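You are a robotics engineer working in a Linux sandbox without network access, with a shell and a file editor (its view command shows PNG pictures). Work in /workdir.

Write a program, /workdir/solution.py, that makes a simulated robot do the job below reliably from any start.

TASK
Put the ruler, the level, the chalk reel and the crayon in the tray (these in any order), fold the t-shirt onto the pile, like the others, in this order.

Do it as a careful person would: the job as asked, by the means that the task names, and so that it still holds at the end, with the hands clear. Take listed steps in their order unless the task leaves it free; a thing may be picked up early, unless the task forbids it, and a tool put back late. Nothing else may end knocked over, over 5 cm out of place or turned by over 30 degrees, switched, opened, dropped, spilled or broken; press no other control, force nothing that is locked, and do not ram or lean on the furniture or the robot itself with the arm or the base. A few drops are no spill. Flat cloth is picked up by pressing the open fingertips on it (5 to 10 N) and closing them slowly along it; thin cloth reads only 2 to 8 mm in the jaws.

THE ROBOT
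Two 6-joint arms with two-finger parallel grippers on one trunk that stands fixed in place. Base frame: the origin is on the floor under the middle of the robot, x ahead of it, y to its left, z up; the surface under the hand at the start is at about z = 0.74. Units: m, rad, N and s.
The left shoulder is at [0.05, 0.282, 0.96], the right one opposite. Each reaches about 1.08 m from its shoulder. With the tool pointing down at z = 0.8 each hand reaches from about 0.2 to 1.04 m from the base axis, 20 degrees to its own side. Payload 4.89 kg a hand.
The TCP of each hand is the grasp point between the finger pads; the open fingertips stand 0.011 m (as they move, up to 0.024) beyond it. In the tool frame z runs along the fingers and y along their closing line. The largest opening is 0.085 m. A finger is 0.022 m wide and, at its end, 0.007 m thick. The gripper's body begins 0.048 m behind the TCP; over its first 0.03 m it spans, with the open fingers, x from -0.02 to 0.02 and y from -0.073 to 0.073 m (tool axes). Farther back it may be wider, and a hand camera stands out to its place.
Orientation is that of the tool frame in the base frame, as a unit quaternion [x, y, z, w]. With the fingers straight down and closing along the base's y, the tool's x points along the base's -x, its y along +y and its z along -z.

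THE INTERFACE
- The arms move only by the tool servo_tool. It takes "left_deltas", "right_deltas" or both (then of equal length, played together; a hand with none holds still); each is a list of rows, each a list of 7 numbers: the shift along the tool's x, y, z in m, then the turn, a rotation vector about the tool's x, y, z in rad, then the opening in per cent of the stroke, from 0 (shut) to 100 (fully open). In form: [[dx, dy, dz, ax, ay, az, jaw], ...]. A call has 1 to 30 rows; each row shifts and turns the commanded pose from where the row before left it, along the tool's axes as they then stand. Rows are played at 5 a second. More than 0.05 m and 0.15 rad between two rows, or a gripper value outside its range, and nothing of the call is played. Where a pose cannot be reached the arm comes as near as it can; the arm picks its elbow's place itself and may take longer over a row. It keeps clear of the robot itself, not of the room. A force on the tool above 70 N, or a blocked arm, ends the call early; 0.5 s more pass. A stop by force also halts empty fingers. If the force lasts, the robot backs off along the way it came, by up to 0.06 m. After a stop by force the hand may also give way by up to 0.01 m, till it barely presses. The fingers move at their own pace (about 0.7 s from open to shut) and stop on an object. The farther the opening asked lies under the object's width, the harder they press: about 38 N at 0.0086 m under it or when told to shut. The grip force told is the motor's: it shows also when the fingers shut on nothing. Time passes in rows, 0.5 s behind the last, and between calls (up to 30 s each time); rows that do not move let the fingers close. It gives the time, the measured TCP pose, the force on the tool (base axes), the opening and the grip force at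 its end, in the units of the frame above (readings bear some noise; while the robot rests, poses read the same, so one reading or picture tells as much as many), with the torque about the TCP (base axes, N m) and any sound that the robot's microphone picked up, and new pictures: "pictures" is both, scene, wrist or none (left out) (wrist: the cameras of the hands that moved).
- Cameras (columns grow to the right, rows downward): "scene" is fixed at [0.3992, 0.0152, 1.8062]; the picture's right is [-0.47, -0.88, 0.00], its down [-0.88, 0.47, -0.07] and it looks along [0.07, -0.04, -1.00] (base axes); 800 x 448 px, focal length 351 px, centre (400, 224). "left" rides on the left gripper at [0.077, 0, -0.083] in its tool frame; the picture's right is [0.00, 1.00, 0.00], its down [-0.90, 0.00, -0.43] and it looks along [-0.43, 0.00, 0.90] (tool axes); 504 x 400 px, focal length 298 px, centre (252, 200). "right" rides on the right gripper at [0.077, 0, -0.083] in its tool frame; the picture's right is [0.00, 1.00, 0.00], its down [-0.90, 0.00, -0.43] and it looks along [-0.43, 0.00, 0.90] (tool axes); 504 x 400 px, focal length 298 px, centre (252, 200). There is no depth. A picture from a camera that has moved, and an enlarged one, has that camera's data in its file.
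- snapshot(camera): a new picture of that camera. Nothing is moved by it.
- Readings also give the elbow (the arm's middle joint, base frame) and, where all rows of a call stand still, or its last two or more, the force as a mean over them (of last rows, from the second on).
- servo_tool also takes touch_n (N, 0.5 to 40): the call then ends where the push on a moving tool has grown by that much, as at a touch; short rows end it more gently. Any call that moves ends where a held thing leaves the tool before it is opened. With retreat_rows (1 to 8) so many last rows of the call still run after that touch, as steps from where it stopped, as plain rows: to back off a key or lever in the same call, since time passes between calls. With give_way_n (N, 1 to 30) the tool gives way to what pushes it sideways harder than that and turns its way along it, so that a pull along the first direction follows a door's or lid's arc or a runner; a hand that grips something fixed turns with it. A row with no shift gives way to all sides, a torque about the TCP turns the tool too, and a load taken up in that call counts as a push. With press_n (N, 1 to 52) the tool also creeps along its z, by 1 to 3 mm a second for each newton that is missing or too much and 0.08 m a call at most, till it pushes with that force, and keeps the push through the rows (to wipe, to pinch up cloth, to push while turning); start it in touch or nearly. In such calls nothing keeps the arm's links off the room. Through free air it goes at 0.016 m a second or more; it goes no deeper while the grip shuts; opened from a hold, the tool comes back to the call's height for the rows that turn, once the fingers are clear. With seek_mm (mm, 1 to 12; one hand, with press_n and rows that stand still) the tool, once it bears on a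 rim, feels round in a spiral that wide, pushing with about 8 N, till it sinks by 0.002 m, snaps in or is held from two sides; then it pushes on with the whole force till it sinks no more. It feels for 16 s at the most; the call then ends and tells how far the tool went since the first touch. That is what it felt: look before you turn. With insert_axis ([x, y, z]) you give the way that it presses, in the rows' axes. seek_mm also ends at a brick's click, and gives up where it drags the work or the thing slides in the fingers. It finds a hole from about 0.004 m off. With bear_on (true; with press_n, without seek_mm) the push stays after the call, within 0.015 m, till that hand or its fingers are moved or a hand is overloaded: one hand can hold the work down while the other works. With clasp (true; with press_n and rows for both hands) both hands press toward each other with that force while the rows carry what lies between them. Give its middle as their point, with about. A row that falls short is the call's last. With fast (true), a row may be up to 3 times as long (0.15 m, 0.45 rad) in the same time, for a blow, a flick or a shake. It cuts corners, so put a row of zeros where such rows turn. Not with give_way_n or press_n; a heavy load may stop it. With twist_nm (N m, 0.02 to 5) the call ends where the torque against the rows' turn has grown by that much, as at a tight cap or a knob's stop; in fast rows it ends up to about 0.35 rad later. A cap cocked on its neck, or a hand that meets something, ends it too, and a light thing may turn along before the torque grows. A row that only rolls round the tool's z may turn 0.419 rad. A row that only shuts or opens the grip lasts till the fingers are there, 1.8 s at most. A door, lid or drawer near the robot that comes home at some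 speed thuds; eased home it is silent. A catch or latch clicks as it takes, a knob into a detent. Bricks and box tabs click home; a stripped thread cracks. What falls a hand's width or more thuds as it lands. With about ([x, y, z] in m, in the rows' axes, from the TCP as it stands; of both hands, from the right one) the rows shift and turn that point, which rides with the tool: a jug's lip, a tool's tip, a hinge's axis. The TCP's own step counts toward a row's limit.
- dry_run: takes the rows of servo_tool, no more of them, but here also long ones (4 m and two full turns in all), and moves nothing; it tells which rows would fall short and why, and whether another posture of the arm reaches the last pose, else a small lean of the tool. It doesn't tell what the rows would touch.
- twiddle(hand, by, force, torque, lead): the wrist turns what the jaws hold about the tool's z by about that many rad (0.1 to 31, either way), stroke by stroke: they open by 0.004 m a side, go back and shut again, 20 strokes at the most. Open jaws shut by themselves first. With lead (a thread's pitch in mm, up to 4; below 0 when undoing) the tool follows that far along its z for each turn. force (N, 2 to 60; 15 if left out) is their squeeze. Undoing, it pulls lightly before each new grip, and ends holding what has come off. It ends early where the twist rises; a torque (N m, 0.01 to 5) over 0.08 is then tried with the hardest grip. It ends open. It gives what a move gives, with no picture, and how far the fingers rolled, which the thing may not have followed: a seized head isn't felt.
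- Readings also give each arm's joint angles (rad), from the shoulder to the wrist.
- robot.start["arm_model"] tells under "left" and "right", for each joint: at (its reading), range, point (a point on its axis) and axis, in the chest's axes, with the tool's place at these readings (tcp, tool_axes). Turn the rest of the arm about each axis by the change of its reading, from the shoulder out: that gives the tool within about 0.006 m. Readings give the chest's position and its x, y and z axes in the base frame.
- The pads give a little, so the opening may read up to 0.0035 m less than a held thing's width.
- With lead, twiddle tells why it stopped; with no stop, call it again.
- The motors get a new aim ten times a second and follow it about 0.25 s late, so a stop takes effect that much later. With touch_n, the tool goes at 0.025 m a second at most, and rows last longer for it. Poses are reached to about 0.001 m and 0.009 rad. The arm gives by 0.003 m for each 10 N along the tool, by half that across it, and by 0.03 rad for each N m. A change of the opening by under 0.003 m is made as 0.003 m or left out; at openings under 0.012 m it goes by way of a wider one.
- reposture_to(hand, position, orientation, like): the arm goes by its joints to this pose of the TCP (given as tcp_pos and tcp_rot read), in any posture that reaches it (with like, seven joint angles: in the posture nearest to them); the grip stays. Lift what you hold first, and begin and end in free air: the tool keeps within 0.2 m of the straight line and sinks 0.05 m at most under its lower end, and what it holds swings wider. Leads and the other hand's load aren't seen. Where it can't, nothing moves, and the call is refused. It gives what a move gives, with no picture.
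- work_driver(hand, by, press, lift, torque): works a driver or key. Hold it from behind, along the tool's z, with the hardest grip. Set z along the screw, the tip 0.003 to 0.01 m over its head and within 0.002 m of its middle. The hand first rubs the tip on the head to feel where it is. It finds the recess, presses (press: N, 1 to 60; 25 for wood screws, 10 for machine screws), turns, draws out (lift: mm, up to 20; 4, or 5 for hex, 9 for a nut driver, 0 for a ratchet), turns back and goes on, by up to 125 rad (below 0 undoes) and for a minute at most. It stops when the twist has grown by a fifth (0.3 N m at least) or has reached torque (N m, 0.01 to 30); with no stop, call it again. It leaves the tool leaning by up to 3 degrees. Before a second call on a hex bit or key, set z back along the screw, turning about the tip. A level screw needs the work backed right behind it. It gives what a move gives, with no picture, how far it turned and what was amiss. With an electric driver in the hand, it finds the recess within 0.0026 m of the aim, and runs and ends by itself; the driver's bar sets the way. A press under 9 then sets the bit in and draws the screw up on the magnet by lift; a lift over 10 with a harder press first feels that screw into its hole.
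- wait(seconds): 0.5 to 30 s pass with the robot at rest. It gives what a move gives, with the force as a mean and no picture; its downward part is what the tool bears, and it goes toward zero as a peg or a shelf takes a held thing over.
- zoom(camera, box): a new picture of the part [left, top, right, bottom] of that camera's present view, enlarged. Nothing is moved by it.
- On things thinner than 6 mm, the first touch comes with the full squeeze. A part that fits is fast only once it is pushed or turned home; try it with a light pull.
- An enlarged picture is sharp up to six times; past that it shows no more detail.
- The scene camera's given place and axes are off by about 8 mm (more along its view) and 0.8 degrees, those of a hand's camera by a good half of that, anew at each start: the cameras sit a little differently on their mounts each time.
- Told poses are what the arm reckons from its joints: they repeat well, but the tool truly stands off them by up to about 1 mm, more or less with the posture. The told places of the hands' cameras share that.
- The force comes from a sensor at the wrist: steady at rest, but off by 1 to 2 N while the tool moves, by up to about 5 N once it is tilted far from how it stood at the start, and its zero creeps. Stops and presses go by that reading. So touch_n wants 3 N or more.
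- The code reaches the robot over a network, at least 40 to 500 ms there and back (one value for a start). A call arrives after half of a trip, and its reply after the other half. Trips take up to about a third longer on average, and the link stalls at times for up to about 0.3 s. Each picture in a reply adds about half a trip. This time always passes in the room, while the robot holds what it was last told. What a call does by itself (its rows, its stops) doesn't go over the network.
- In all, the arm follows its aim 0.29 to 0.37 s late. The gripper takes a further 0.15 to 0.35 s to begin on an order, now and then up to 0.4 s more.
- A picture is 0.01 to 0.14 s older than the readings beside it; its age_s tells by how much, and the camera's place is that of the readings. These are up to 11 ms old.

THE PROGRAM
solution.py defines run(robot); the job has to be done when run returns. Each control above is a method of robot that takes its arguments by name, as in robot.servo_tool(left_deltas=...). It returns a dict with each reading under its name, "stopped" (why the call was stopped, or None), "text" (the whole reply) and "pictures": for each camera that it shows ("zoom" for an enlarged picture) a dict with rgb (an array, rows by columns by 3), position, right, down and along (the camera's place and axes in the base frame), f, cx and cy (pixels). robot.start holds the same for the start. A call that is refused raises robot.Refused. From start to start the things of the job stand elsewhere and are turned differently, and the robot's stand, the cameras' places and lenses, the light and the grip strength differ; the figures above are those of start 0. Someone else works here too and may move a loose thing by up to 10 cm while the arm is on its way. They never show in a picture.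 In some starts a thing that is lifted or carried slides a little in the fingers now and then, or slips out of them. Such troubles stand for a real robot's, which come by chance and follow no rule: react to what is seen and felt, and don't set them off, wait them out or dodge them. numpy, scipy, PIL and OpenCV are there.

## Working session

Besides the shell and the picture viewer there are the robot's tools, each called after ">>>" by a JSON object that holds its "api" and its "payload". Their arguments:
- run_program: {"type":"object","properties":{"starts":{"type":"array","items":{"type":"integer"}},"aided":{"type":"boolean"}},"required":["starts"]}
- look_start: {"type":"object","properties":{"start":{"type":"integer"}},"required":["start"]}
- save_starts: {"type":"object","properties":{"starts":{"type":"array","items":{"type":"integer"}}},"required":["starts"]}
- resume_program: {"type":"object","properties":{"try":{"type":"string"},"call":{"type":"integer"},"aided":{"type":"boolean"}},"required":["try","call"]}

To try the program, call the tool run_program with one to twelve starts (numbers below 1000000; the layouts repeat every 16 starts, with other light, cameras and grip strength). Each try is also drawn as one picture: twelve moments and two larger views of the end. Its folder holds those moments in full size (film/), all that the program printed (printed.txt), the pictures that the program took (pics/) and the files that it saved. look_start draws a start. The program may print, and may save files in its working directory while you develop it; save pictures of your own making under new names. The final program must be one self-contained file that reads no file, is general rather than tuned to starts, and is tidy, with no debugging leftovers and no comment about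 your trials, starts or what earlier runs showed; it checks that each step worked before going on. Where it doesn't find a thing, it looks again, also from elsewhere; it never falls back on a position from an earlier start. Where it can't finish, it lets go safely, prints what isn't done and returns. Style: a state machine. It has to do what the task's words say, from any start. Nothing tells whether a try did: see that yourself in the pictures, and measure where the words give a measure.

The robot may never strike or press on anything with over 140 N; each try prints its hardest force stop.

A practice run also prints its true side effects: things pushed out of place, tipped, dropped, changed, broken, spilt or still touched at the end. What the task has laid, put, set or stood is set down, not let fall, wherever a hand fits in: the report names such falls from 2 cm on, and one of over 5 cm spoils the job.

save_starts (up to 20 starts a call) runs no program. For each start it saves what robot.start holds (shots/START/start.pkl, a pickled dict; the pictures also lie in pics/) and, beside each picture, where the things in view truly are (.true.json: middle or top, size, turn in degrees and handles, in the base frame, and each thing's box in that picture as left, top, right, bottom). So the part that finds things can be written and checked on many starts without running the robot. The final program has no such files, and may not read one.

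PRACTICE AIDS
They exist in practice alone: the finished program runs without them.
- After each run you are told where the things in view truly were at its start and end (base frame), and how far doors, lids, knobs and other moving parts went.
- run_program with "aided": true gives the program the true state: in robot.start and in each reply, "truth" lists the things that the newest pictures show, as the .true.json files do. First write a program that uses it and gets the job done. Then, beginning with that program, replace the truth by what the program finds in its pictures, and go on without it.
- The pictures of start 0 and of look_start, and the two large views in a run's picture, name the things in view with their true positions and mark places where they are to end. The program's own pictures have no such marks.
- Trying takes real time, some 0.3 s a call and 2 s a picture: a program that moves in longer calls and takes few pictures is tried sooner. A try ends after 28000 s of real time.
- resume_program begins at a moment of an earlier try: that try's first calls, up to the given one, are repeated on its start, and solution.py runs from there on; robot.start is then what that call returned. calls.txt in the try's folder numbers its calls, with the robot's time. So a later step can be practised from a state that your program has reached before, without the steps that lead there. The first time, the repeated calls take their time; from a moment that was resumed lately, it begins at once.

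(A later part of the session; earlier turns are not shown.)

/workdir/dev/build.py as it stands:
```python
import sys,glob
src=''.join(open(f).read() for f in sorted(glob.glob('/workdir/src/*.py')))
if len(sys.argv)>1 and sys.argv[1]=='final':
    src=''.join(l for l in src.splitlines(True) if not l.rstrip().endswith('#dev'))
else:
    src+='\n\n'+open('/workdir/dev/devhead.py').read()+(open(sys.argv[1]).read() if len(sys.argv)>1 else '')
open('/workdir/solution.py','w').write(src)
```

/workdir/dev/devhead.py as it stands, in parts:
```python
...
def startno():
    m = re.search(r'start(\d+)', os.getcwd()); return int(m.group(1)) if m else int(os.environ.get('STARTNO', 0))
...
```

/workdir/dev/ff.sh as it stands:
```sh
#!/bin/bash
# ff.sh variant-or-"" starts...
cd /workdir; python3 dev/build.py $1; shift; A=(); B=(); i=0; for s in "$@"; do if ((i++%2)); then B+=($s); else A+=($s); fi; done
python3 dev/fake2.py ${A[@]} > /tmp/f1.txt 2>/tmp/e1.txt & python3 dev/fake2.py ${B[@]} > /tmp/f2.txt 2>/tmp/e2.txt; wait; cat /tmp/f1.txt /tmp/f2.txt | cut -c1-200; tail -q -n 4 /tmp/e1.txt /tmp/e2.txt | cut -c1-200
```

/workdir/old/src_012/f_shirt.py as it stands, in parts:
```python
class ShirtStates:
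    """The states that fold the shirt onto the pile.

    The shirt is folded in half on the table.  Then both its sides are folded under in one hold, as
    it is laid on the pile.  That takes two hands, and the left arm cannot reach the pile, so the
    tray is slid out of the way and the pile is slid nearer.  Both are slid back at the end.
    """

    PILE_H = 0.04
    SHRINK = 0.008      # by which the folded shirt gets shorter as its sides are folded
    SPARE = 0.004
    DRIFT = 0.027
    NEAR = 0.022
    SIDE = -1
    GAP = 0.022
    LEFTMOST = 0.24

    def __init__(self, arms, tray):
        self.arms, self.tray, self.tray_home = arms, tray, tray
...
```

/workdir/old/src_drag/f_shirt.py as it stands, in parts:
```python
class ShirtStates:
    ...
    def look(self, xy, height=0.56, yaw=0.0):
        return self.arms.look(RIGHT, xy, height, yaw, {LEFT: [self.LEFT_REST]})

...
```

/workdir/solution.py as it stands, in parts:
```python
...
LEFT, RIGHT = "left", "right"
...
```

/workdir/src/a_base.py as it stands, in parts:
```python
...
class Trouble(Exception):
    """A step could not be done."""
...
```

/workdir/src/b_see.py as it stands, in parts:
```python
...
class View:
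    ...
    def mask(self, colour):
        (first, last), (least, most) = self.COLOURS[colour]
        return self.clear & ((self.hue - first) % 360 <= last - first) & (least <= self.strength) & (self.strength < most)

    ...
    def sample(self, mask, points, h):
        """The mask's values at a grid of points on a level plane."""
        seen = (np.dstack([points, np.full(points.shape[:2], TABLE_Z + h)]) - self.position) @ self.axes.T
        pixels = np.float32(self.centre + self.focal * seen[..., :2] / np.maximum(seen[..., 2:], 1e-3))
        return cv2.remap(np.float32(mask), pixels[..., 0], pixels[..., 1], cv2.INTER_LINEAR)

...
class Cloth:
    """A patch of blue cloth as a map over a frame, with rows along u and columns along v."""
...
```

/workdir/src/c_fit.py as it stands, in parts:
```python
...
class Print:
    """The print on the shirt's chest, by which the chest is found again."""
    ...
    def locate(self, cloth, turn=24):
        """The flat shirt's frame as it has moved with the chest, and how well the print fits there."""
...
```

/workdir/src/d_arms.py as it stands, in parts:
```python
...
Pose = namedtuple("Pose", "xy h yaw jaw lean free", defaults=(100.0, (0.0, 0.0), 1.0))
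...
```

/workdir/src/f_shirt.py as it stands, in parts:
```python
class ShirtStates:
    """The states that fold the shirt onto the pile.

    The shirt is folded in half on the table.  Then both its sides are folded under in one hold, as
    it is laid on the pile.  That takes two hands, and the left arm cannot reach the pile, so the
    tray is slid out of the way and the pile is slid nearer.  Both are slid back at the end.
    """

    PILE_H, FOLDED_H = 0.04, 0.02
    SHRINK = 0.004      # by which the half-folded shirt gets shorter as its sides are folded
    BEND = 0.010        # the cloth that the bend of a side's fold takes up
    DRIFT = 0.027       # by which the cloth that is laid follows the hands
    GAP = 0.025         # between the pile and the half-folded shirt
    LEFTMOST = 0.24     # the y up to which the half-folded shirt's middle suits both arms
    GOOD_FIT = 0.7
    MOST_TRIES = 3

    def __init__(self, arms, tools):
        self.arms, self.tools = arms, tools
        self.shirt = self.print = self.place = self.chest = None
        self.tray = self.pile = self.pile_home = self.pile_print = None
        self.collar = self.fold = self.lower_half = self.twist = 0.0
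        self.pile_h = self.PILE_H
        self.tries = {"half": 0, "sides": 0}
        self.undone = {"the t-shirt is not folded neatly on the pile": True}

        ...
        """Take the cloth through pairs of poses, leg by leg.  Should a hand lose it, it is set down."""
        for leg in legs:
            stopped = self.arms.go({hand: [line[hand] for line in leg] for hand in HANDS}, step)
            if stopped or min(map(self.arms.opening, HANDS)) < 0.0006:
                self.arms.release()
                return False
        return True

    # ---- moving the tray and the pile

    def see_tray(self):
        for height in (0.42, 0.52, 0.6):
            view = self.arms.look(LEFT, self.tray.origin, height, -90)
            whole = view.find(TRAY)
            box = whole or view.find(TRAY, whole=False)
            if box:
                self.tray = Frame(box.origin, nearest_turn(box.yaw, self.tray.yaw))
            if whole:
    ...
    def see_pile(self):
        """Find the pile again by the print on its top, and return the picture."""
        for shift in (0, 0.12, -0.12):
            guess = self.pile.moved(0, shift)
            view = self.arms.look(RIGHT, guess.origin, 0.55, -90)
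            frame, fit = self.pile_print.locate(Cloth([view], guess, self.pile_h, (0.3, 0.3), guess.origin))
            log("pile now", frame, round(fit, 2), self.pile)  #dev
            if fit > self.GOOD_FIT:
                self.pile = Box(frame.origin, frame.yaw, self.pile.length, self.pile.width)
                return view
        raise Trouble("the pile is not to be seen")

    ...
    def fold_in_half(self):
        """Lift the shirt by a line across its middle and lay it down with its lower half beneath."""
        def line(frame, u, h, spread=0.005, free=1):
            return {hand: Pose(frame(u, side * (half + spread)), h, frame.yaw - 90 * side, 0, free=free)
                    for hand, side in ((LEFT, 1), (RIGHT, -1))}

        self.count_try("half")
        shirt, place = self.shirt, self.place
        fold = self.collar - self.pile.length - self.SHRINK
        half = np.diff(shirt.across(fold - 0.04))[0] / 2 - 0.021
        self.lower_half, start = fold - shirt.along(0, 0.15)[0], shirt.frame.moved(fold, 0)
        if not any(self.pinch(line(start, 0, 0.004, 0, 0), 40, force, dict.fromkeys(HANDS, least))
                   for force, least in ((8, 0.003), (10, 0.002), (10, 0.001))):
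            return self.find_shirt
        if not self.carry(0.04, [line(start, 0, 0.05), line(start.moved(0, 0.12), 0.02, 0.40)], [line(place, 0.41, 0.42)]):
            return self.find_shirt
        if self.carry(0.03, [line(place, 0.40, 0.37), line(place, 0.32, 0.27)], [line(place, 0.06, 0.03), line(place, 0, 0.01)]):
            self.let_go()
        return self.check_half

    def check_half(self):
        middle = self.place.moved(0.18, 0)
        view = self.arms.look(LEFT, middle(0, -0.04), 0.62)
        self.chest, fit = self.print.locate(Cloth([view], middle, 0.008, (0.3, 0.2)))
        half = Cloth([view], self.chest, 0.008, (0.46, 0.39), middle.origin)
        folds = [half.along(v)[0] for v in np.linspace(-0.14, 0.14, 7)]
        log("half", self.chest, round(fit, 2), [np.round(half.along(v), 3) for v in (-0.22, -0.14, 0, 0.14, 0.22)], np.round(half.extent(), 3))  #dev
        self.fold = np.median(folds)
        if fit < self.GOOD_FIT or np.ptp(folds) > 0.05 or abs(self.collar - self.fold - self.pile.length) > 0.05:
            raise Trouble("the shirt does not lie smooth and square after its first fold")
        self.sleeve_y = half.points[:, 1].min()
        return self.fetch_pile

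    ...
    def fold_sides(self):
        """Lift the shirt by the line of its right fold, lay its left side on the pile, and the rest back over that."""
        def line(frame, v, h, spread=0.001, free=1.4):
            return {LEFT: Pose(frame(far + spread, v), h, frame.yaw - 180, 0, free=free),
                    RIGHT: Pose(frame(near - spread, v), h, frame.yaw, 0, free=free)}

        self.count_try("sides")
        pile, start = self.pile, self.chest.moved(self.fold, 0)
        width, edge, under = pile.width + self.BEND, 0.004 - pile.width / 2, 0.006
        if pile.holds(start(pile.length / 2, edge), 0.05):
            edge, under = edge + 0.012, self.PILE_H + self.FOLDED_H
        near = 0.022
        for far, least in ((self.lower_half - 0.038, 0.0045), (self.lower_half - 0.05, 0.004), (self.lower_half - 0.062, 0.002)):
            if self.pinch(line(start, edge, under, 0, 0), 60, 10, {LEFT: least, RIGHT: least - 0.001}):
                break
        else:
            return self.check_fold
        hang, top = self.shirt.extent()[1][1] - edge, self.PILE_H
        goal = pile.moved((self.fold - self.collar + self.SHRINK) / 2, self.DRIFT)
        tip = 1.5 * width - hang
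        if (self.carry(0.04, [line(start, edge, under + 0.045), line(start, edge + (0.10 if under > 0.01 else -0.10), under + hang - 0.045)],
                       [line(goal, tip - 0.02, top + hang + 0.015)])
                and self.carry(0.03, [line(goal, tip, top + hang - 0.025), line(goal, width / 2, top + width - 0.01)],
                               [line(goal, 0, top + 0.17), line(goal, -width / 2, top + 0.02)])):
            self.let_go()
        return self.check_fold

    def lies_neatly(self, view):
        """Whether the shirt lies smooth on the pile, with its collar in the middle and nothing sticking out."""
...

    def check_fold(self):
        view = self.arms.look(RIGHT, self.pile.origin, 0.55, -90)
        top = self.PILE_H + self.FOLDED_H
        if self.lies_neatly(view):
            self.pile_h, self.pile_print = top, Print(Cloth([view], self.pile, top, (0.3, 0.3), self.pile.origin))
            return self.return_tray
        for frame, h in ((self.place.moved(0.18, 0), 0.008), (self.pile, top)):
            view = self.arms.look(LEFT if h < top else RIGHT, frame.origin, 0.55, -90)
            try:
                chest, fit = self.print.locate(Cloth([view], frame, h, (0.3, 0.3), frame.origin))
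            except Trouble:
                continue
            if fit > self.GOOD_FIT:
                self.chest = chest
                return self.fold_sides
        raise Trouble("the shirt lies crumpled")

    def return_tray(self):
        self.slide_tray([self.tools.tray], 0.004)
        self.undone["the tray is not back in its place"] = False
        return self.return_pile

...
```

```bash
cd /workdir; python3 - <<'EOF'
p='/workdir/src/f_shirt.py'; s=open(p).read()
a=s.index('    def check_fold(self):'); b=s.index('    def return_tray(self):')
s=s[:a]+'''    def check_fold(self):
        view = self.look_at_half()
        grid = self.place(np.linspace(0.03, 0.3, 28)[:, None], np.linspace(-0.2, 0.15, 36)[None, :])
        if view.sample(view.mask("blue"), grid, 0).mean() > 0.2:
            return self.check_half
        view, top = self.look_at_pile(self.pile), self.PILE_H + self.FOLDED_H
        cloth = Cloth([view], self.pile, top, (0.3, 0.3), self.pile.origin)
        if self.lies_neatly(view):
            self.pile_h, self.pile_print = top, Print(cloth)
            return self.return_tray
        self.chest, fit = self.print.locate(cloth)
        if fit < self.GOOD_FIT:
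            raise Trouble("the shirt lies crumpled on the pile")
        return self.fold_sides

'''+s[b:]
s=s.replace('''        view = self.arms.look(LEFT, middle(0, -0.04), 0.62)
''','''        view = self.look_at_half()
''')
s=s.replace('''            view = self.arms.look(RIGHT, guess.origin, 0.55, -90)
''','''            view = self.look_at_pile(guess)
''')
s=s.replace('''    # ---- moving the tray and the pile
''','''    def look_at_half(self):
        return self.arms.look(LEFT, self.place(0.18, -0.04), 0.62)

    def look_at_pile(self, frame):
        return self.arms.look(RIGHT, frame(0, 0.02), 0.58, -90)

    # ---- moving the tray and the pile
''')
s=s.replace("    SHRINK = 0.008      # by which the folded shirt gets shorter as its sides are folded\n","")
s=s.replace("    SHRINK = 0.004      # by which the half-folded shirt gets shorter as its sides are folded\n","    COVER = 0.004       # by which the upper half is made longer, to cover the hem\n")
s=s.replace("self.pile.length - self.SHRINK","self.pile.length - self.COVER").replace("(self.fold - self.collar + self.SHRINK) / 2","(self.fold - self.collar) / 2")
s=s.replace("self.collar = self.fold = self.lower_half = self.twist = 0.0","self.collar = self.fold = self.lower_half = self.sleeve_y = self.twist = 0.0")
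open(p,'w').write(s)
EOF
cat > dev/v1.py <<'EOF'
if startno() % 16 in (3,):
    _fs = ShirtStates.fold_sides
    def fold_sides(self):
        self.DRIFT = 0.027 + (0.035 if self.tries["sides"] == 0 else 0)
        return _fs(self)
    ShirtStates.fold_sides = fold_sides
EOF
time dev/ff.sh dev/v1.py 0 1 2 3 4 5 6 7 8 9 10 11 12 13 14 15
```

```text
start 0
Done.
  time 271 calls 107 lean 56 pile off [-0.     0.002] shirt [ 0.004 -0.009] ['table 1.128 0.484 place <0.368,0.234 0.8d>']
start 2
Done.
  time 290 calls 111 lean 39 pile off [-0.     0.002] shirt [ 0.004 -0.01 ] ['table 0.98 0.484 place <0.330,0.234 0.8d>']
start 4
Done.
  time 275 calls 107 lean 48 pile off [-0.     0.002] shirt [ 0.004 -0.008] ['table 1.08 0.583 place <0.330,0.240 0.8d>']
start 6
Done.
  time 282 calls 111 lean 38 pile off [-0.     0.002] shirt [ 0.003 -0.008] ['table 0.98 0.583 place <0.330,0.240 1.0d>']
start 8
Done.
  time 274 calls 108 lean 48 pile off [-0.     0.002] shirt [ 0.004 -0.008] ['table 1.08 0.583 place <0.330,0.240 0.9d>']
start 10
Done.
  time 281 calls 110 lean 38 pile off [-0.     0.002] shirt [ 0.005 -0.009] ['table 0.98 0.534 place <0.330,0.240 1.0d>']
start 12
Done.
  time 286 calls 111 lean 38 pile off [-0.     0.002] shirt [ 0.004 -0.008] ['table 0.98 0.583 place <0.330,0.240 1.1d>']
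start 14
Done.
  time 286 calls 112 lean 53 pile off [-0.     0.002] shirt [ 0.004 -0.008] ['table 1.032 0.434 place <0.330,0.184 1.0d>']
start 1
Done.
  time 277 calls 108 lean 43 pile off [-0.     0.002] shirt [ 0.003 -0.009] ['table 1.028 0.584 place <0.330,0.240 0.9d>']
start 3
  !! == fold_sides call 85 (0.03, 'w2', 'w3', 20)  ('lim', (-0.09, 'left', 3, 18, [0.54, -0.39, 0.9]))
  !! == fold_sides call 86 (0.03, 'w2', 'w3', 0)  
  !! == fold_sides call 87 (0.03, 'w2', 'w3', 0)  
  !! == fold_sides call 88 (0.041, 'w2', 'w3', 0)  
Done.
  time 312 calls 118 lean 39 pile off [-0.     0.002] shirt [ 0.002 -0.02 ] ['table 1.032 0.534 place <0.330,0.240 1.2d>']
start 5
Done.
  time 281 calls 108 lean 43 pile off [-0.     0.002] shirt [ 0.003 -0.009] ['table 1.032 0.584 place <0.330,0.240 0.8d>']
start 7
Done.
  time 281 calls 108 lean 42 pile off [-0.     0.002] shirt [ 0.003 -0.008] ['table 1.028 0.634 place <0.330,0.240 0.9d>']
start 9
Done.
  time 278 calls 109 lean 39 pile off [-0.     0.002] shirt [ 0.006 -0.01 ] ['table 0.98 0.484 place <0.330,0.234 1.0d>']
start 11
Done.
  time 291 calls 113 lean 46 pile off [-0.     0.002] shirt [ 0.004 -0.009] ['table 0.98 0.434 place <0.330,0.184 1.1d>']
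start 13
Done.
  time 270 calls 107 lean 48 pile off [-0.     0.002] shirt [ 0.005 -0.009] ['table 1.08 0.484 place <0.330,0.234 1.2d>']
start 15
Done.
  time 282 calls 108 lean 39 pile off [-0.     0.002] shirt [ 0.005 -0.01 ] ['table 0.98 0.484 place <0.330,0.234 0.9d>']
real	2m18.397s
user	4m20.751s
sys	0m8.567s
```

```bash
cd /workdir; python3 - <<'EOF'
p='/workdir/src/f_shirt.py'; s=open(p).read()
s=s.replace('''        def line(frame, v, h, spread=0.001, free=1.4):
            return {LEFT: Pose(frame(far + spread, v), h, frame.yaw - 180, 0, free=free),
                    RIGHT: Pose(frame(near - spread, v), h, frame.yaw, 0, free=free)}
''','''        def line(frame, v, h, spread=0.001):
            return {LEFT: Pose(frame(far + spread, v), h, frame.yaw - 180, 0, free=1.4),
                    RIGHT: Pose(frame(near - spread, v), h, frame.yaw, 0, free=1.4)}
''').replace("line(start, edge, under, 0, 0)","line(start, edge, under, 0)")
open(p,'w').write(s)
EOF
sed -i 's/in (3,):/in (3,) or os.environ.get("ALLREDO"):/' dev/v1.py; ALLREDO=1 dev/ff.sh dev/v1.py 3 0 14 12
```

```text
start 3
Done.
  time 312 calls 118 lean 39 pile off [-0.     0.002] shirt [ 0.002 -0.02 ] ['table 1.032 0.534 place <0.330,0.240 1.2d>']
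start 14
Done.
  time 318 calls 123 lean 49 pile off [-0.     0.002] shirt [ 0.002 -0.02 ] ['table 1.032 0.434 place <0.330,0.184 1.0d>']
start 0
Done.
  time 303 calls 118 lean 53 pile off [-0.     0.002] shirt [ 0.002 -0.021] ['table 1.128 0.484 place <0.368,0.234 0.8d>']
start 12
Done.
  time 318 calls 122 lean 35 pile off [-0.     0.002] shirt [ 0.002 -0.02 ] ['table 0.98 0.583 place <0.330,0.240 1.1d>']
```

>>> {"api": "run_program", "payload": {"starts": [16,30,27,29,31,19,18,21,22,26,23,24]}}

```text
start 16: the program ran to its end; ended at 354 s after 140 calls; force stops 0; side effects: none; picture: runs/013_start16/film.png
truly, at the start (base frame, m): ruler middle [0.542, 0.306, 0.748], turned -35.0 degrees; tray top [0.662, 0.127, 0.744], turned 89.0 degrees; level middle [0.49, 0.175, 0.749], turned 1.0 degrees; chalk reel middle [0.414, 0.049, 0.755], turned -6.0 degrees; crayon middle [0.479, -0.019, 0.748], turned 0.0 degrees; blue t-shirt middle [0.735, -0.319, 0.742], its own corners (two of the hem, then the upper outer ends) [[0.355, -0.09, 0.742], [0.382, -0.587, 0.742], [0.936, -0.671, 0.741], [0.898, 0.052, 0.742]], the middle of its top edge [1.048, -0.302, 0.742], 100% lying open; tray middle [0.662, 0.127, 0.76], turned -91.0 degrees
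truly, at the end (base frame, m): ruler middle [0.697, 0.129, 0.752], turned -93.0 degrees; tray top [0.664, 0.128, 0.744], turned 89.0 degrees; level middle [0.654, 0.109, 0.753], turned -90.0 degrees; chalk reel middle [0.612, 0.158, 0.759], turned -90.0 degrees; crayon middle [0.736, 0.128, 0.752], turned -91.0 degrees; blue t-shirt middle [0.522, -0.765, 0.79], its own corners (two of the hem, then the upper outer ends) [[0.661, -0.721, 0.781], [0.651, -0.822, 0.781], [0.583, -0.711, 0.789], [0.57, -0.813, 0.78]], the middle of its top edge [0.707, -0.774, 0.781], 30% lying open; folded blue t-shirt middle [0.544, -0.77, 0.769], turned -89.0 degrees; folded blue t-shirt middle [0.559, -0.768, 0.749], turned -90.0 degrees
Done.

start 30: the program ran to its end; ended at 322 s after 148 calls; force stops 0; side effects: none; picture: runs/013_start30/film.png
truly, at the start (base frame, m): ruler middle [0.41, 0.235, 0.748], turned 153.0 degrees; tray top [0.515, 0.053, 0.744], turned 95.0 degrees; level middle [0.318, 0.119, 0.749], turned -8.0 degrees; chalk reel middle [0.324, 0.011, 0.755], turned 3.0 degrees; crayon middle [0.305, -0.103, 0.748], turned 10.0 degrees; blue t-shirt middle [0.635, -0.369, 0.742], its own corners (two of the hem, then the upper outer ends) [[0.255, -0.14, 0.742], [0.281, -0.637, 0.742], [0.836, -0.721, 0.741], [0.798, 0.002, 0.742]], the middle of its top edge [0.948, -0.353, 0.742], 100% lying open; tray middle [0.515, 0.053, 0.76], turned -85.0 degrees
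truly, at the end (base frame, m): ruler middle [0.549, 0.056, 0.752], turned 94.0 degrees; tray top [0.518, 0.053, 0.744], turned 95.0 degrees; level middle [0.511, 0.032, 0.753], turned -87.0 degrees; chalk reel middle [0.465, 0.077, 0.759], turned -83.0 degrees; crayon middle [0.589, 0.06, 0.752], turned -85.0 degrees; blue t-shirt middle [0.409, -0.818, 0.79], its own corners (two of the hem, then the upper outer ends) [[0.545, -0.776, 0.783], [0.555, -0.86, 0.781], [0.466, -0.796, 0.799], [0.461, -0.866, 0.78]], the middle of its top edge [0.594, -0.826, 0.781], 30% lying open; folded blue t-shirt middle [0.438, -0.819, 0.769], turned -90.0 degrees; folded blue t-shirt middle [0.453, -0.818, 0.749], turned -90.0 degrees
Done.

start 27: the program ran to its end; ended at 178 s after 92 calls; force stops 0; side effects: none; picture: runs/013_start27/film.png
truly, at the start (base frame, m): ruler middle [0.383, 0.271, 0.748], turned -114.0 degrees; tray top [0.532, 0.102, 0.744], turned 91.0 degrees; level middle [0.29, 0.077, 0.749], turned 10.0 degrees; chalk reel middle [0.248, 0.0, 0.755], turned -7.0 degrees; crayon middle [0.318, -0.094, 0.748], turned -15.0 degrees; blue t-shirt middle [0.585, -0.369, 0.742], its own corners (two of the hem, then the upper outer ends) [[0.205, -0.14, 0.742], [0.232, -0.637, 0.742], [0.786, -0.721, 0.741], [0.748, 0.002, 0.742]], the middle of its top edge [0.898, -0.352, 0.742], 100% lying open; tray middle [0.532, 0.102, 0.76], turned -89.0 degrees
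truly, at the end (base frame, m): ruler middle [0.913, 0.186, 0.752], turned -92.0 degrees; tray top [0.881, 0.184, 0.744], turned 90.0 degrees; level middle [0.874, 0.168, 0.753], turned -90.0 degrees; chalk reel middle [0.831, 0.216, 0.759], turned -90.0 degrees; crayon middle [0.952, 0.186, 0.752], turned -91.0 degrees; blue t-shirt middle [0.585, -0.369, 0.742], its own corners (two of the hem, then the upper outer ends) [[0.205, -0.14, 0.742], [0.232, -0.637, 0.742], [0.786, -0.721, 0.741], [0.748, 0.002, 0.742]], the middle of its top edge [0.898, -0.352, 0.742], 100% lying open; folded blue t-shirt middle [0.394, -0.814, 0.769], turned -89.0 degrees; folded blue t-shirt middle [0.411, -0.809, 0.749], turned -91.0 degrees
Stopped: the tray is not to be seen
Not done: the t-shirt is not folded neatly on the pile; the tray is not back in its place

start 29: the program ran to its end; ended at 150 s after 92 calls; force stops 0; side effects: none; picture: runs/013_start29/film.png
truly, at the start (base frame, m): ruler middle [0.415, 0.229, 0.748], turned 136.0 degrees; tray top [0.605, 0.157, 0.744], turned 110.0 degrees; level middle [0.368, 0.121, 0.749], turned -175.0 degrees; chalk reel middle [0.41, 0.05, 0.755], turned -10.0 degrees; crayon middle [0.371, -0.03, 0.748], turned -13.0 degrees; blue t-shirt middle [0.685, -0.319, 0.742], its own corners (two of the hem, then the upper outer ends) [[0.305, -0.09, 0.742], [0.331, -0.587, 0.742], [0.886, -0.671, 0.741], [0.848, 0.052, 0.742]], the middle of its top edge [0.998, -0.303, 0.742], 100% lying open; tray middle [0.605, 0.157, 0.76], turned -70.0 degrees
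truly, at the end (base frame, m): ruler middle [0.64, 0.172, 0.752], turned 110.0 degrees; tray top [0.605, 0.157, 0.744], turned 110.0 degrees; level middle [0.603, 0.138, 0.753], turned 111.0 degrees; chalk reel middle [0.547, 0.167, 0.759], turned -69.0 degrees; crayon middle [0.371, -0.03, 0.748], turned -13.0 degrees; blue t-shirt middle [0.685, -0.319, 0.742], its own corners (two of the hem, then the upper outer ends) [[0.305, -0.09, 0.742], [0.331, -0.587, 0.742], [0.886, -0.671, 0.741], [0.848, 0.052, 0.742]], the middle of its top edge [0.998, -0.303, 0.742], 100% lying open; tray middle [0.605, 0.157, 0.76], turned -70.0 degrees; folded blue t-shirt middle [0.494, -0.764, 0.769], turned -89.0 degrees; folded blue t-shirt middle [0.511, -0.759, 0.749], turned -91.0 degrees
Stopped: the crayon could not be put in the tray
Not done: the crayon is not in the tray; the t-shirt is not folded neatly on the pile

start 31: the program ran to its end; ended at 329 s after 141 calls; force stops 0; side effects: none; picture: runs/013_start31/film.png
truly, at the start (base frame, m): ruler middle [0.273, 0.2, 0.748], turned -21.0 degrees; tray top [0.495, 0.086, 0.744], turned 86.0 degrees; level middle [0.38, 0.302, 0.749], turned 166.0 degrees; chalk reel middle [0.287, 0.063, 0.755], turned -10.0 degrees; crayon middle [0.317, -0.02, 0.748], turned -8.0 degrees; blue t-shirt middle [0.585, -0.319, 0.742], its own corners (two of the hem, then the upper outer ends) [[0.205, -0.09, 0.742], [0.231, -0.587, 0.742], [0.786, -0.671, 0.741], [0.748, 0.052, 0.742]], the middle of its top edge [0.898, -0.303, 0.742], 100% lying open; tray middle [0.495, 0.086, 0.76], turned -94.0 degrees
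truly, at the end (base frame, m): ruler middle [0.534, 0.084, 0.752], turned -95.0 degrees; tray top [0.499, 0.085, 0.744], turned 86.0 degrees; level middle [0.492, 0.067, 0.753], turned 88.0 degrees; chalk reel middle [0.45, 0.12, 0.759], turned -94.0 degrees; crayon middle [0.574, 0.082, 0.752], turned -94.0 degrees; blue t-shirt middle [0.367, -0.765, 0.79], its own corners (two of the hem, then the upper outer ends) [[0.496, -0.718, 0.784], [0.505, -0.806, 0.781], [0.421, -0.751, 0.797], [0.418, -0.804, 0.782]], the middle of its top edge [0.552, -0.778, 0.781], 30% lying open; folded blue t-shirt middle [0.388, -0.768, 0.769], turned -89.0 degrees; folded blue t-shirt middle [0.405, -0.766, 0.749], turned -91.0 degrees
Done.

start 19: the program ran to its end; ended at 374 s after 153 calls; force stops 0; side effects: none; picture: runs/013_start19/film.png
truly, at the start (base frame, m): ruler middle [0.328, 0.239, 0.752], turned -9.0 degrees; tray top [0.545, 0.158, 0.744], turned 78.0 degrees; level middle [0.357, 0.342, 0.749], turned -110.0 degrees; chalk reel middle [0.338, 0.157, 0.755], turned -15.0 degrees; crayon middle [0.32, 0.093, 0.748], turned -6.0 degrees; blue t-shirt middle [0.635, -0.269, 0.742], its own corners (two of the hem, then the upper outer ends) [[0.255, -0.04, 0.742], [0.281, -0.537, 0.742], [0.836, -0.621, 0.741], [0.798, 0.102, 0.742]], the middle of its top edge [0.948, -0.253, 0.742], 100% lying open; tray middle [0.545, 0.158, 0.76], turned -102.0 degrees
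truly, at the end (base frame, m): ruler middle [0.58, 0.152, 0.756], turned -103.0 degrees; tray top [0.546, 0.159, 0.744], turned 78.0 degrees; level middle [0.537, 0.142, 0.753], turned -101.0 degrees; chalk reel middle [0.499, 0.196, 0.759], turned -102.0 degrees; crayon middle [0.615, 0.143, 0.752], turned -102.0 degrees; blue t-shirt middle [0.414, -0.706, 0.793], its own corners (two of the hem, then the upper outer ends) [[0.499, -0.699, 0.784], [0.549, -0.757, 0.781], [0.493, -0.664, 0.787], [0.47, -0.728, 0.78]], the middle of its top edge [0.61, -0.723, 0.781], 30% lying open; folded blue t-shirt middle [0.44, -0.718, 0.769], turned -90.0 degrees; folded blue t-shirt middle [0.454, -0.717, 0.749], turned -90.0 degrees; tray middle [0.546, 0.159, 0.76], turned -102.0 degrees
Done.

start 18: the program ran to its end; ended at 347 s after 149 calls; force stops 0; side effects: none; picture: runs/013_start18/film.png
truly, at the start (base frame, m): ruler middle [0.289, 0.176, 0.752], turned -32.0 degrees; tray top [0.504, 0.078, 0.744], turned 93.0 degrees; level middle [0.316, 0.071, 0.749], turned 5.0 degrees; chalk reel middle [0.259, -0.038, 0.755], turned 20.0 degrees; crayon middle [0.368, 0.333, 0.748], turned -54.0 degrees; blue t-shirt middle [0.585, -0.319, 0.742], its own corners (two of the hem, then the upper outer ends) [[0.205, -0.09, 0.742], [0.231, -0.587, 0.742], [0.786, -0.671, 0.741], [0.748, 0.052, 0.742]], the middle of its top edge [0.898, -0.303, 0.742], 100% lying open; tray middle [0.504, 0.078, 0.76], turned -87.0 degrees
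truly, at the end (base frame, m): ruler middle [0.541, 0.081, 0.756], turned -87.0 degrees; tray top [0.506, 0.078, 0.744], turned 93.0 degrees; level middle [0.502, 0.058, 0.753], turned -86.0 degrees; chalk reel middle [0.454, 0.104, 0.759], turned -87.0 degrees; crayon middle [0.578, 0.082, 0.752], turned -87.0 degrees; blue t-shirt middle [0.36, -0.765, 0.79], its own corners (two of the hem, then the upper outer ends) [[0.484, -0.727, 0.781], [0.484, -0.804, 0.783], [0.429, -0.73, 0.793], [0.416, -0.81, 0.783]], the middle of its top edge [0.554, -0.774, 0.781], 31% lying open; folded blue t-shirt middle [0.388, -0.768, 0.769], turned -90.0 degrees; folded blue t-shirt middle [0.404, -0.768, 0.749], turned -91.0 degrees
Done.

start 21: the program ran to its end; ended at 330 s after 145 calls; force stops 0; side effects: none; picture: runs/013_start21/film.png
truly, at the start (base frame, m): ruler middle [0.354, 0.31, 0.752], turned -3.0 degrees; tray top [0.54, 0.182, 0.744], turned 83.0 degrees; level middle [0.442, 0.385, 0.749], turned -139.0 degrees; chalk reel middle [0.316, 0.204, 0.755], turned -8.0 degrees; crayon middle [0.304, 0.103, 0.748], turned -26.0 degrees; blue t-shirt middle [0.635, -0.219, 0.742], its own corners (two of the hem, then the upper outer ends) [[0.255, 0.01, 0.742], [0.281, -0.487, 0.742], [0.836, -0.571, 0.741], [0.798, 0.152, 0.742]], the middle of its top edge [0.948, -0.203, 0.742], 100% lying open; tray middle [0.54, 0.182, 0.76], turned -97.0 degrees
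truly, at the end (base frame, m): ruler middle [0.579, 0.178, 0.756], turned -99.0 degrees; tray top [0.543, 0.181, 0.744], turned 83.0 degrees; level middle [0.536, 0.161, 0.753], turned 83.0 degrees; chalk reel middle [0.496, 0.217, 0.759], turned -97.0 degrees; crayon middle [0.614, 0.172, 0.752], turned -98.0 degrees; blue t-shirt middle [0.429, -0.668, 0.79], its own corners (two of the hem, then the upper outer ends) [[0.589, -0.629, 0.781], [0.587, -0.726, 0.781], [0.477, -0.638, 0.792], [0.467, -0.71, 0.78]], the middle of its top edge [0.602, -0.676, 0.785], 28% lying open; folded blue t-shirt middle [0.444, -0.671, 0.769], turned -89.0 degrees; folded blue t-shirt middle [0.46, -0.669, 0.749], turned -90.0 degrees; tray middle [0.543, 0.181, 0.76], turned -97.0 degrees
Done.

start 22: the program ran to its end; ended at 354 s after 148 calls; force stops 0; side effects: none; picture: runs/013_start22/film.png
truly, at the start (base frame, m): ruler middle [0.309, 0.245, 0.748], turned 177.0 degrees; tray top [0.567, 0.231, 0.744], turned 91.0 degrees; level middle [0.362, 0.354, 0.749], turned 104.0 degrees; chalk reel middle [0.383, 0.164, 0.755], turned -20.0 degrees; crayon middle [0.275, 0.047, 0.748], turned -6.0 degrees; blue t-shirt middle [0.585, -0.219, 0.742], its own corners (two of the hem, then the upper outer ends) [[0.205, 0.01, 0.742], [0.231, -0.487, 0.742], [0.786, -0.571, 0.741], [0.748, 0.152, 0.742]], the middle of its top edge [0.898, -0.203, 0.742], 100% lying open; tray middle [0.567, 0.231, 0.76], turned -89.0 degrees
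truly, at the end (base frame, m): ruler middle [0.603, 0.233, 0.752], turned 89.0 degrees; tray top [0.57, 0.233, 0.744], turned 91.0 degrees; level middle [0.562, 0.213, 0.753], turned 92.0 degrees; chalk reel middle [0.518, 0.26, 0.759], turned -89.0 degrees; crayon middle [0.643, 0.236, 0.752], turned -90.0 degrees; blue t-shirt middle [0.38, -0.668, 0.791], its own corners (two of the hem, then the upper outer ends) [[0.53, -0.637, 0.781], [0.523, -0.709, 0.781], [0.436, -0.635, 0.792], [0.431, -0.721, 0.78]], the middle of its top edge [0.56, -0.679, 0.781], 29% lying open; folded blue t-shirt middle [0.391, -0.673, 0.769], turned -90.0 degrees; folded blue t-shirt middle [0.408, -0.673, 0.749], turned -92.0 degrees; tray middle [0.57, 0.233, 0.76], turned -89.0 degrees
Done.

start 26: the program ran to its end; ended at 373 s after 162 calls; force stops 0; side effects: none; picture: runs/013_start26/film.png
truly, at the start (base frame, m): ruler middle [0.29, 0.237, 0.752], turned 5.0 degrees; tray top [0.52, 0.218, 0.744], turned 96.0 degrees; level middle [0.338, 0.323, 0.749], turned 122.0 degrees; chalk reel middle [0.346, 0.163, 0.755], turned 23.0 degrees; crayon middle [0.362, 0.016, 0.748], turned 28.0 degrees; blue t-shirt middle [0.585, -0.269, 0.742], its own corners (two of the hem, then the upper outer ends) [[0.205, -0.04, 0.742], [0.232, -0.537, 0.742], [0.786, -0.621, 0.741], [0.748, 0.102, 0.742]], the middle of its top edge [0.898, -0.252, 0.742], 100% lying open; tray middle [0.52, 0.218, 0.76], turned -84.0 degrees
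truly, at the end (base frame, m): ruler middle [0.562, 0.222, 0.756], turned -86.0 degrees; tray top [0.524, 0.217, 0.744], turned 95.0 degrees; level middle [0.522, 0.198, 0.753], turned 97.0 degrees; chalk reel middle [0.47, 0.243, 0.759], turned -85.0 degrees; crayon middle [0.6, 0.224, 0.752], turned -85.0 degrees; blue t-shirt middle [0.373, -0.711, 0.791], its own corners (two of the hem, then the upper outer ends) [[0.504, -0.674, 0.781], [0.496, -0.752, 0.783], [0.446, -0.66, 0.789], [0.443, -0.748, 0.78]], the middle of its top edge [0.562, -0.738, 0.781], 30% lying open; folded blue t-shirt middle [0.387, -0.72, 0.769], turned -90.0 degrees; folded blue t-shirt middle [0.406, -0.721, 0.749], turned -92.0 degrees; tray middle [0.524, 0.217, 0.76], turned -85.0 degrees
Done.

start 23: the program ran to its end; ended at 402 s after 162 calls; force stops 0; side effects: none; picture: runs/013_start23/film.png
truly, at the start (base frame, m): ruler middle [0.328, 0.375, 0.752], turned -14.0 degrees; tray top [0.564, 0.32, 0.744], turned 71.0 degrees; level middle [0.431, 0.478, 0.749], turned 16.0 degrees; chalk reel middle [0.324, 0.232, 0.755], turned 7.0 degrees; crayon middle [0.372, 0.174, 0.748], turned -1.0 degrees; blue t-shirt middle [0.635, -0.169, 0.742], its own corners (two of the hem, then the upper outer ends) [[0.255, 0.06, 0.742], [0.281, -0.437, 0.742], [0.836, -0.521, 0.741], [0.798, 0.202, 0.742]], the middle of its top edge [0.948, -0.153, 0.742], 100% lying open; tray middle [0.564, 0.32, 0.76], turned -109.0 degrees
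truly, at the end (base frame, m): ruler middle [0.601, 0.312, 0.756], turned -109.0 degrees; tray top [0.567, 0.319, 0.744], turned 71.0 degrees; level middle [0.557, 0.304, 0.753], turned -108.0 degrees; chalk reel middle [0.527, 0.364, 0.759], turned -108.0 degrees; crayon middle [0.635, 0.299, 0.752], turned -108.0 degrees; blue t-shirt middle [0.426, -0.613, 0.789], its own corners (two of the hem, then the upper outer ends) [[0.565, -0.569, 0.781], [0.575, -0.666, 0.781], [0.47, -0.59, 0.796], [0.471, -0.654, 0.78]], the middle of its top edge [0.61, -0.626, 0.781], 31% lying open; tray middle [0.567, 0.319, 0.76], turned -109.0 degrees; folded blue t-shirt middle [0.445, -0.616, 0.769], turned -89.0 degrees; folded blue t-shirt middle [0.459, -0.614, 0.749], turned -90.0 degrees
Done.

start 24: the program ran to its end; ended at 203 s after 101 calls; force stops 0; side effects: none; picture: runs/013_start24/film.png
truly, at the start (base frame, m): ruler middle [0.436, 0.398, 0.748], turned -172.0 degrees; tray top [0.619, 0.248, 0.744], turned 76.0 degrees; level middle [0.419, 0.254, 0.749], turned 151.0 degrees; chalk reel middle [0.341, 0.145, 0.755], turned -6.0 degrees; crayon middle [0.394, 0.058, 0.748], turned -21.0 degrees; blue t-shirt middle [0.685, -0.219, 0.742], its own corners (two of the hem, then the upper outer ends) [[0.305, 0.01, 0.742], [0.331, -0.487, 0.742], [0.886, -0.571, 0.741], [0.848, 0.152, 0.742]], the middle of its top edge [0.998, -0.203, 0.742], 100% lying open; tray middle [0.619, 0.248, 0.76], turned -104.0 degrees
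truly, at the end (base frame, m): ruler middle [0.911, 0.345, 0.752], turned 88.0 degrees; tray top [0.88, 0.344, 0.744], turned 90.0 degrees; level middle [0.87, 0.324, 0.753], turned 91.0 degrees; chalk reel middle [0.828, 0.375, 0.759], turned -89.0 degrees; crayon middle [0.95, 0.345, 0.752], turned -90.0 degrees; blue t-shirt middle [0.68, -0.201, 0.744], its own corners (two of the hem, then the upper outer ends) [[0.417, 0.07, 0.742], [0.361, -0.423, 0.742], [0.882, -0.543, 0.742], [0.73, 0.149, 0.741]], the middle of its top edge [0.945, -0.167, 0.742], 87% lying open
Stopped: the shirt no longer lies flat
Not done: the t-shirt is not folded neatly on the pile; the tray is not back in its place
```

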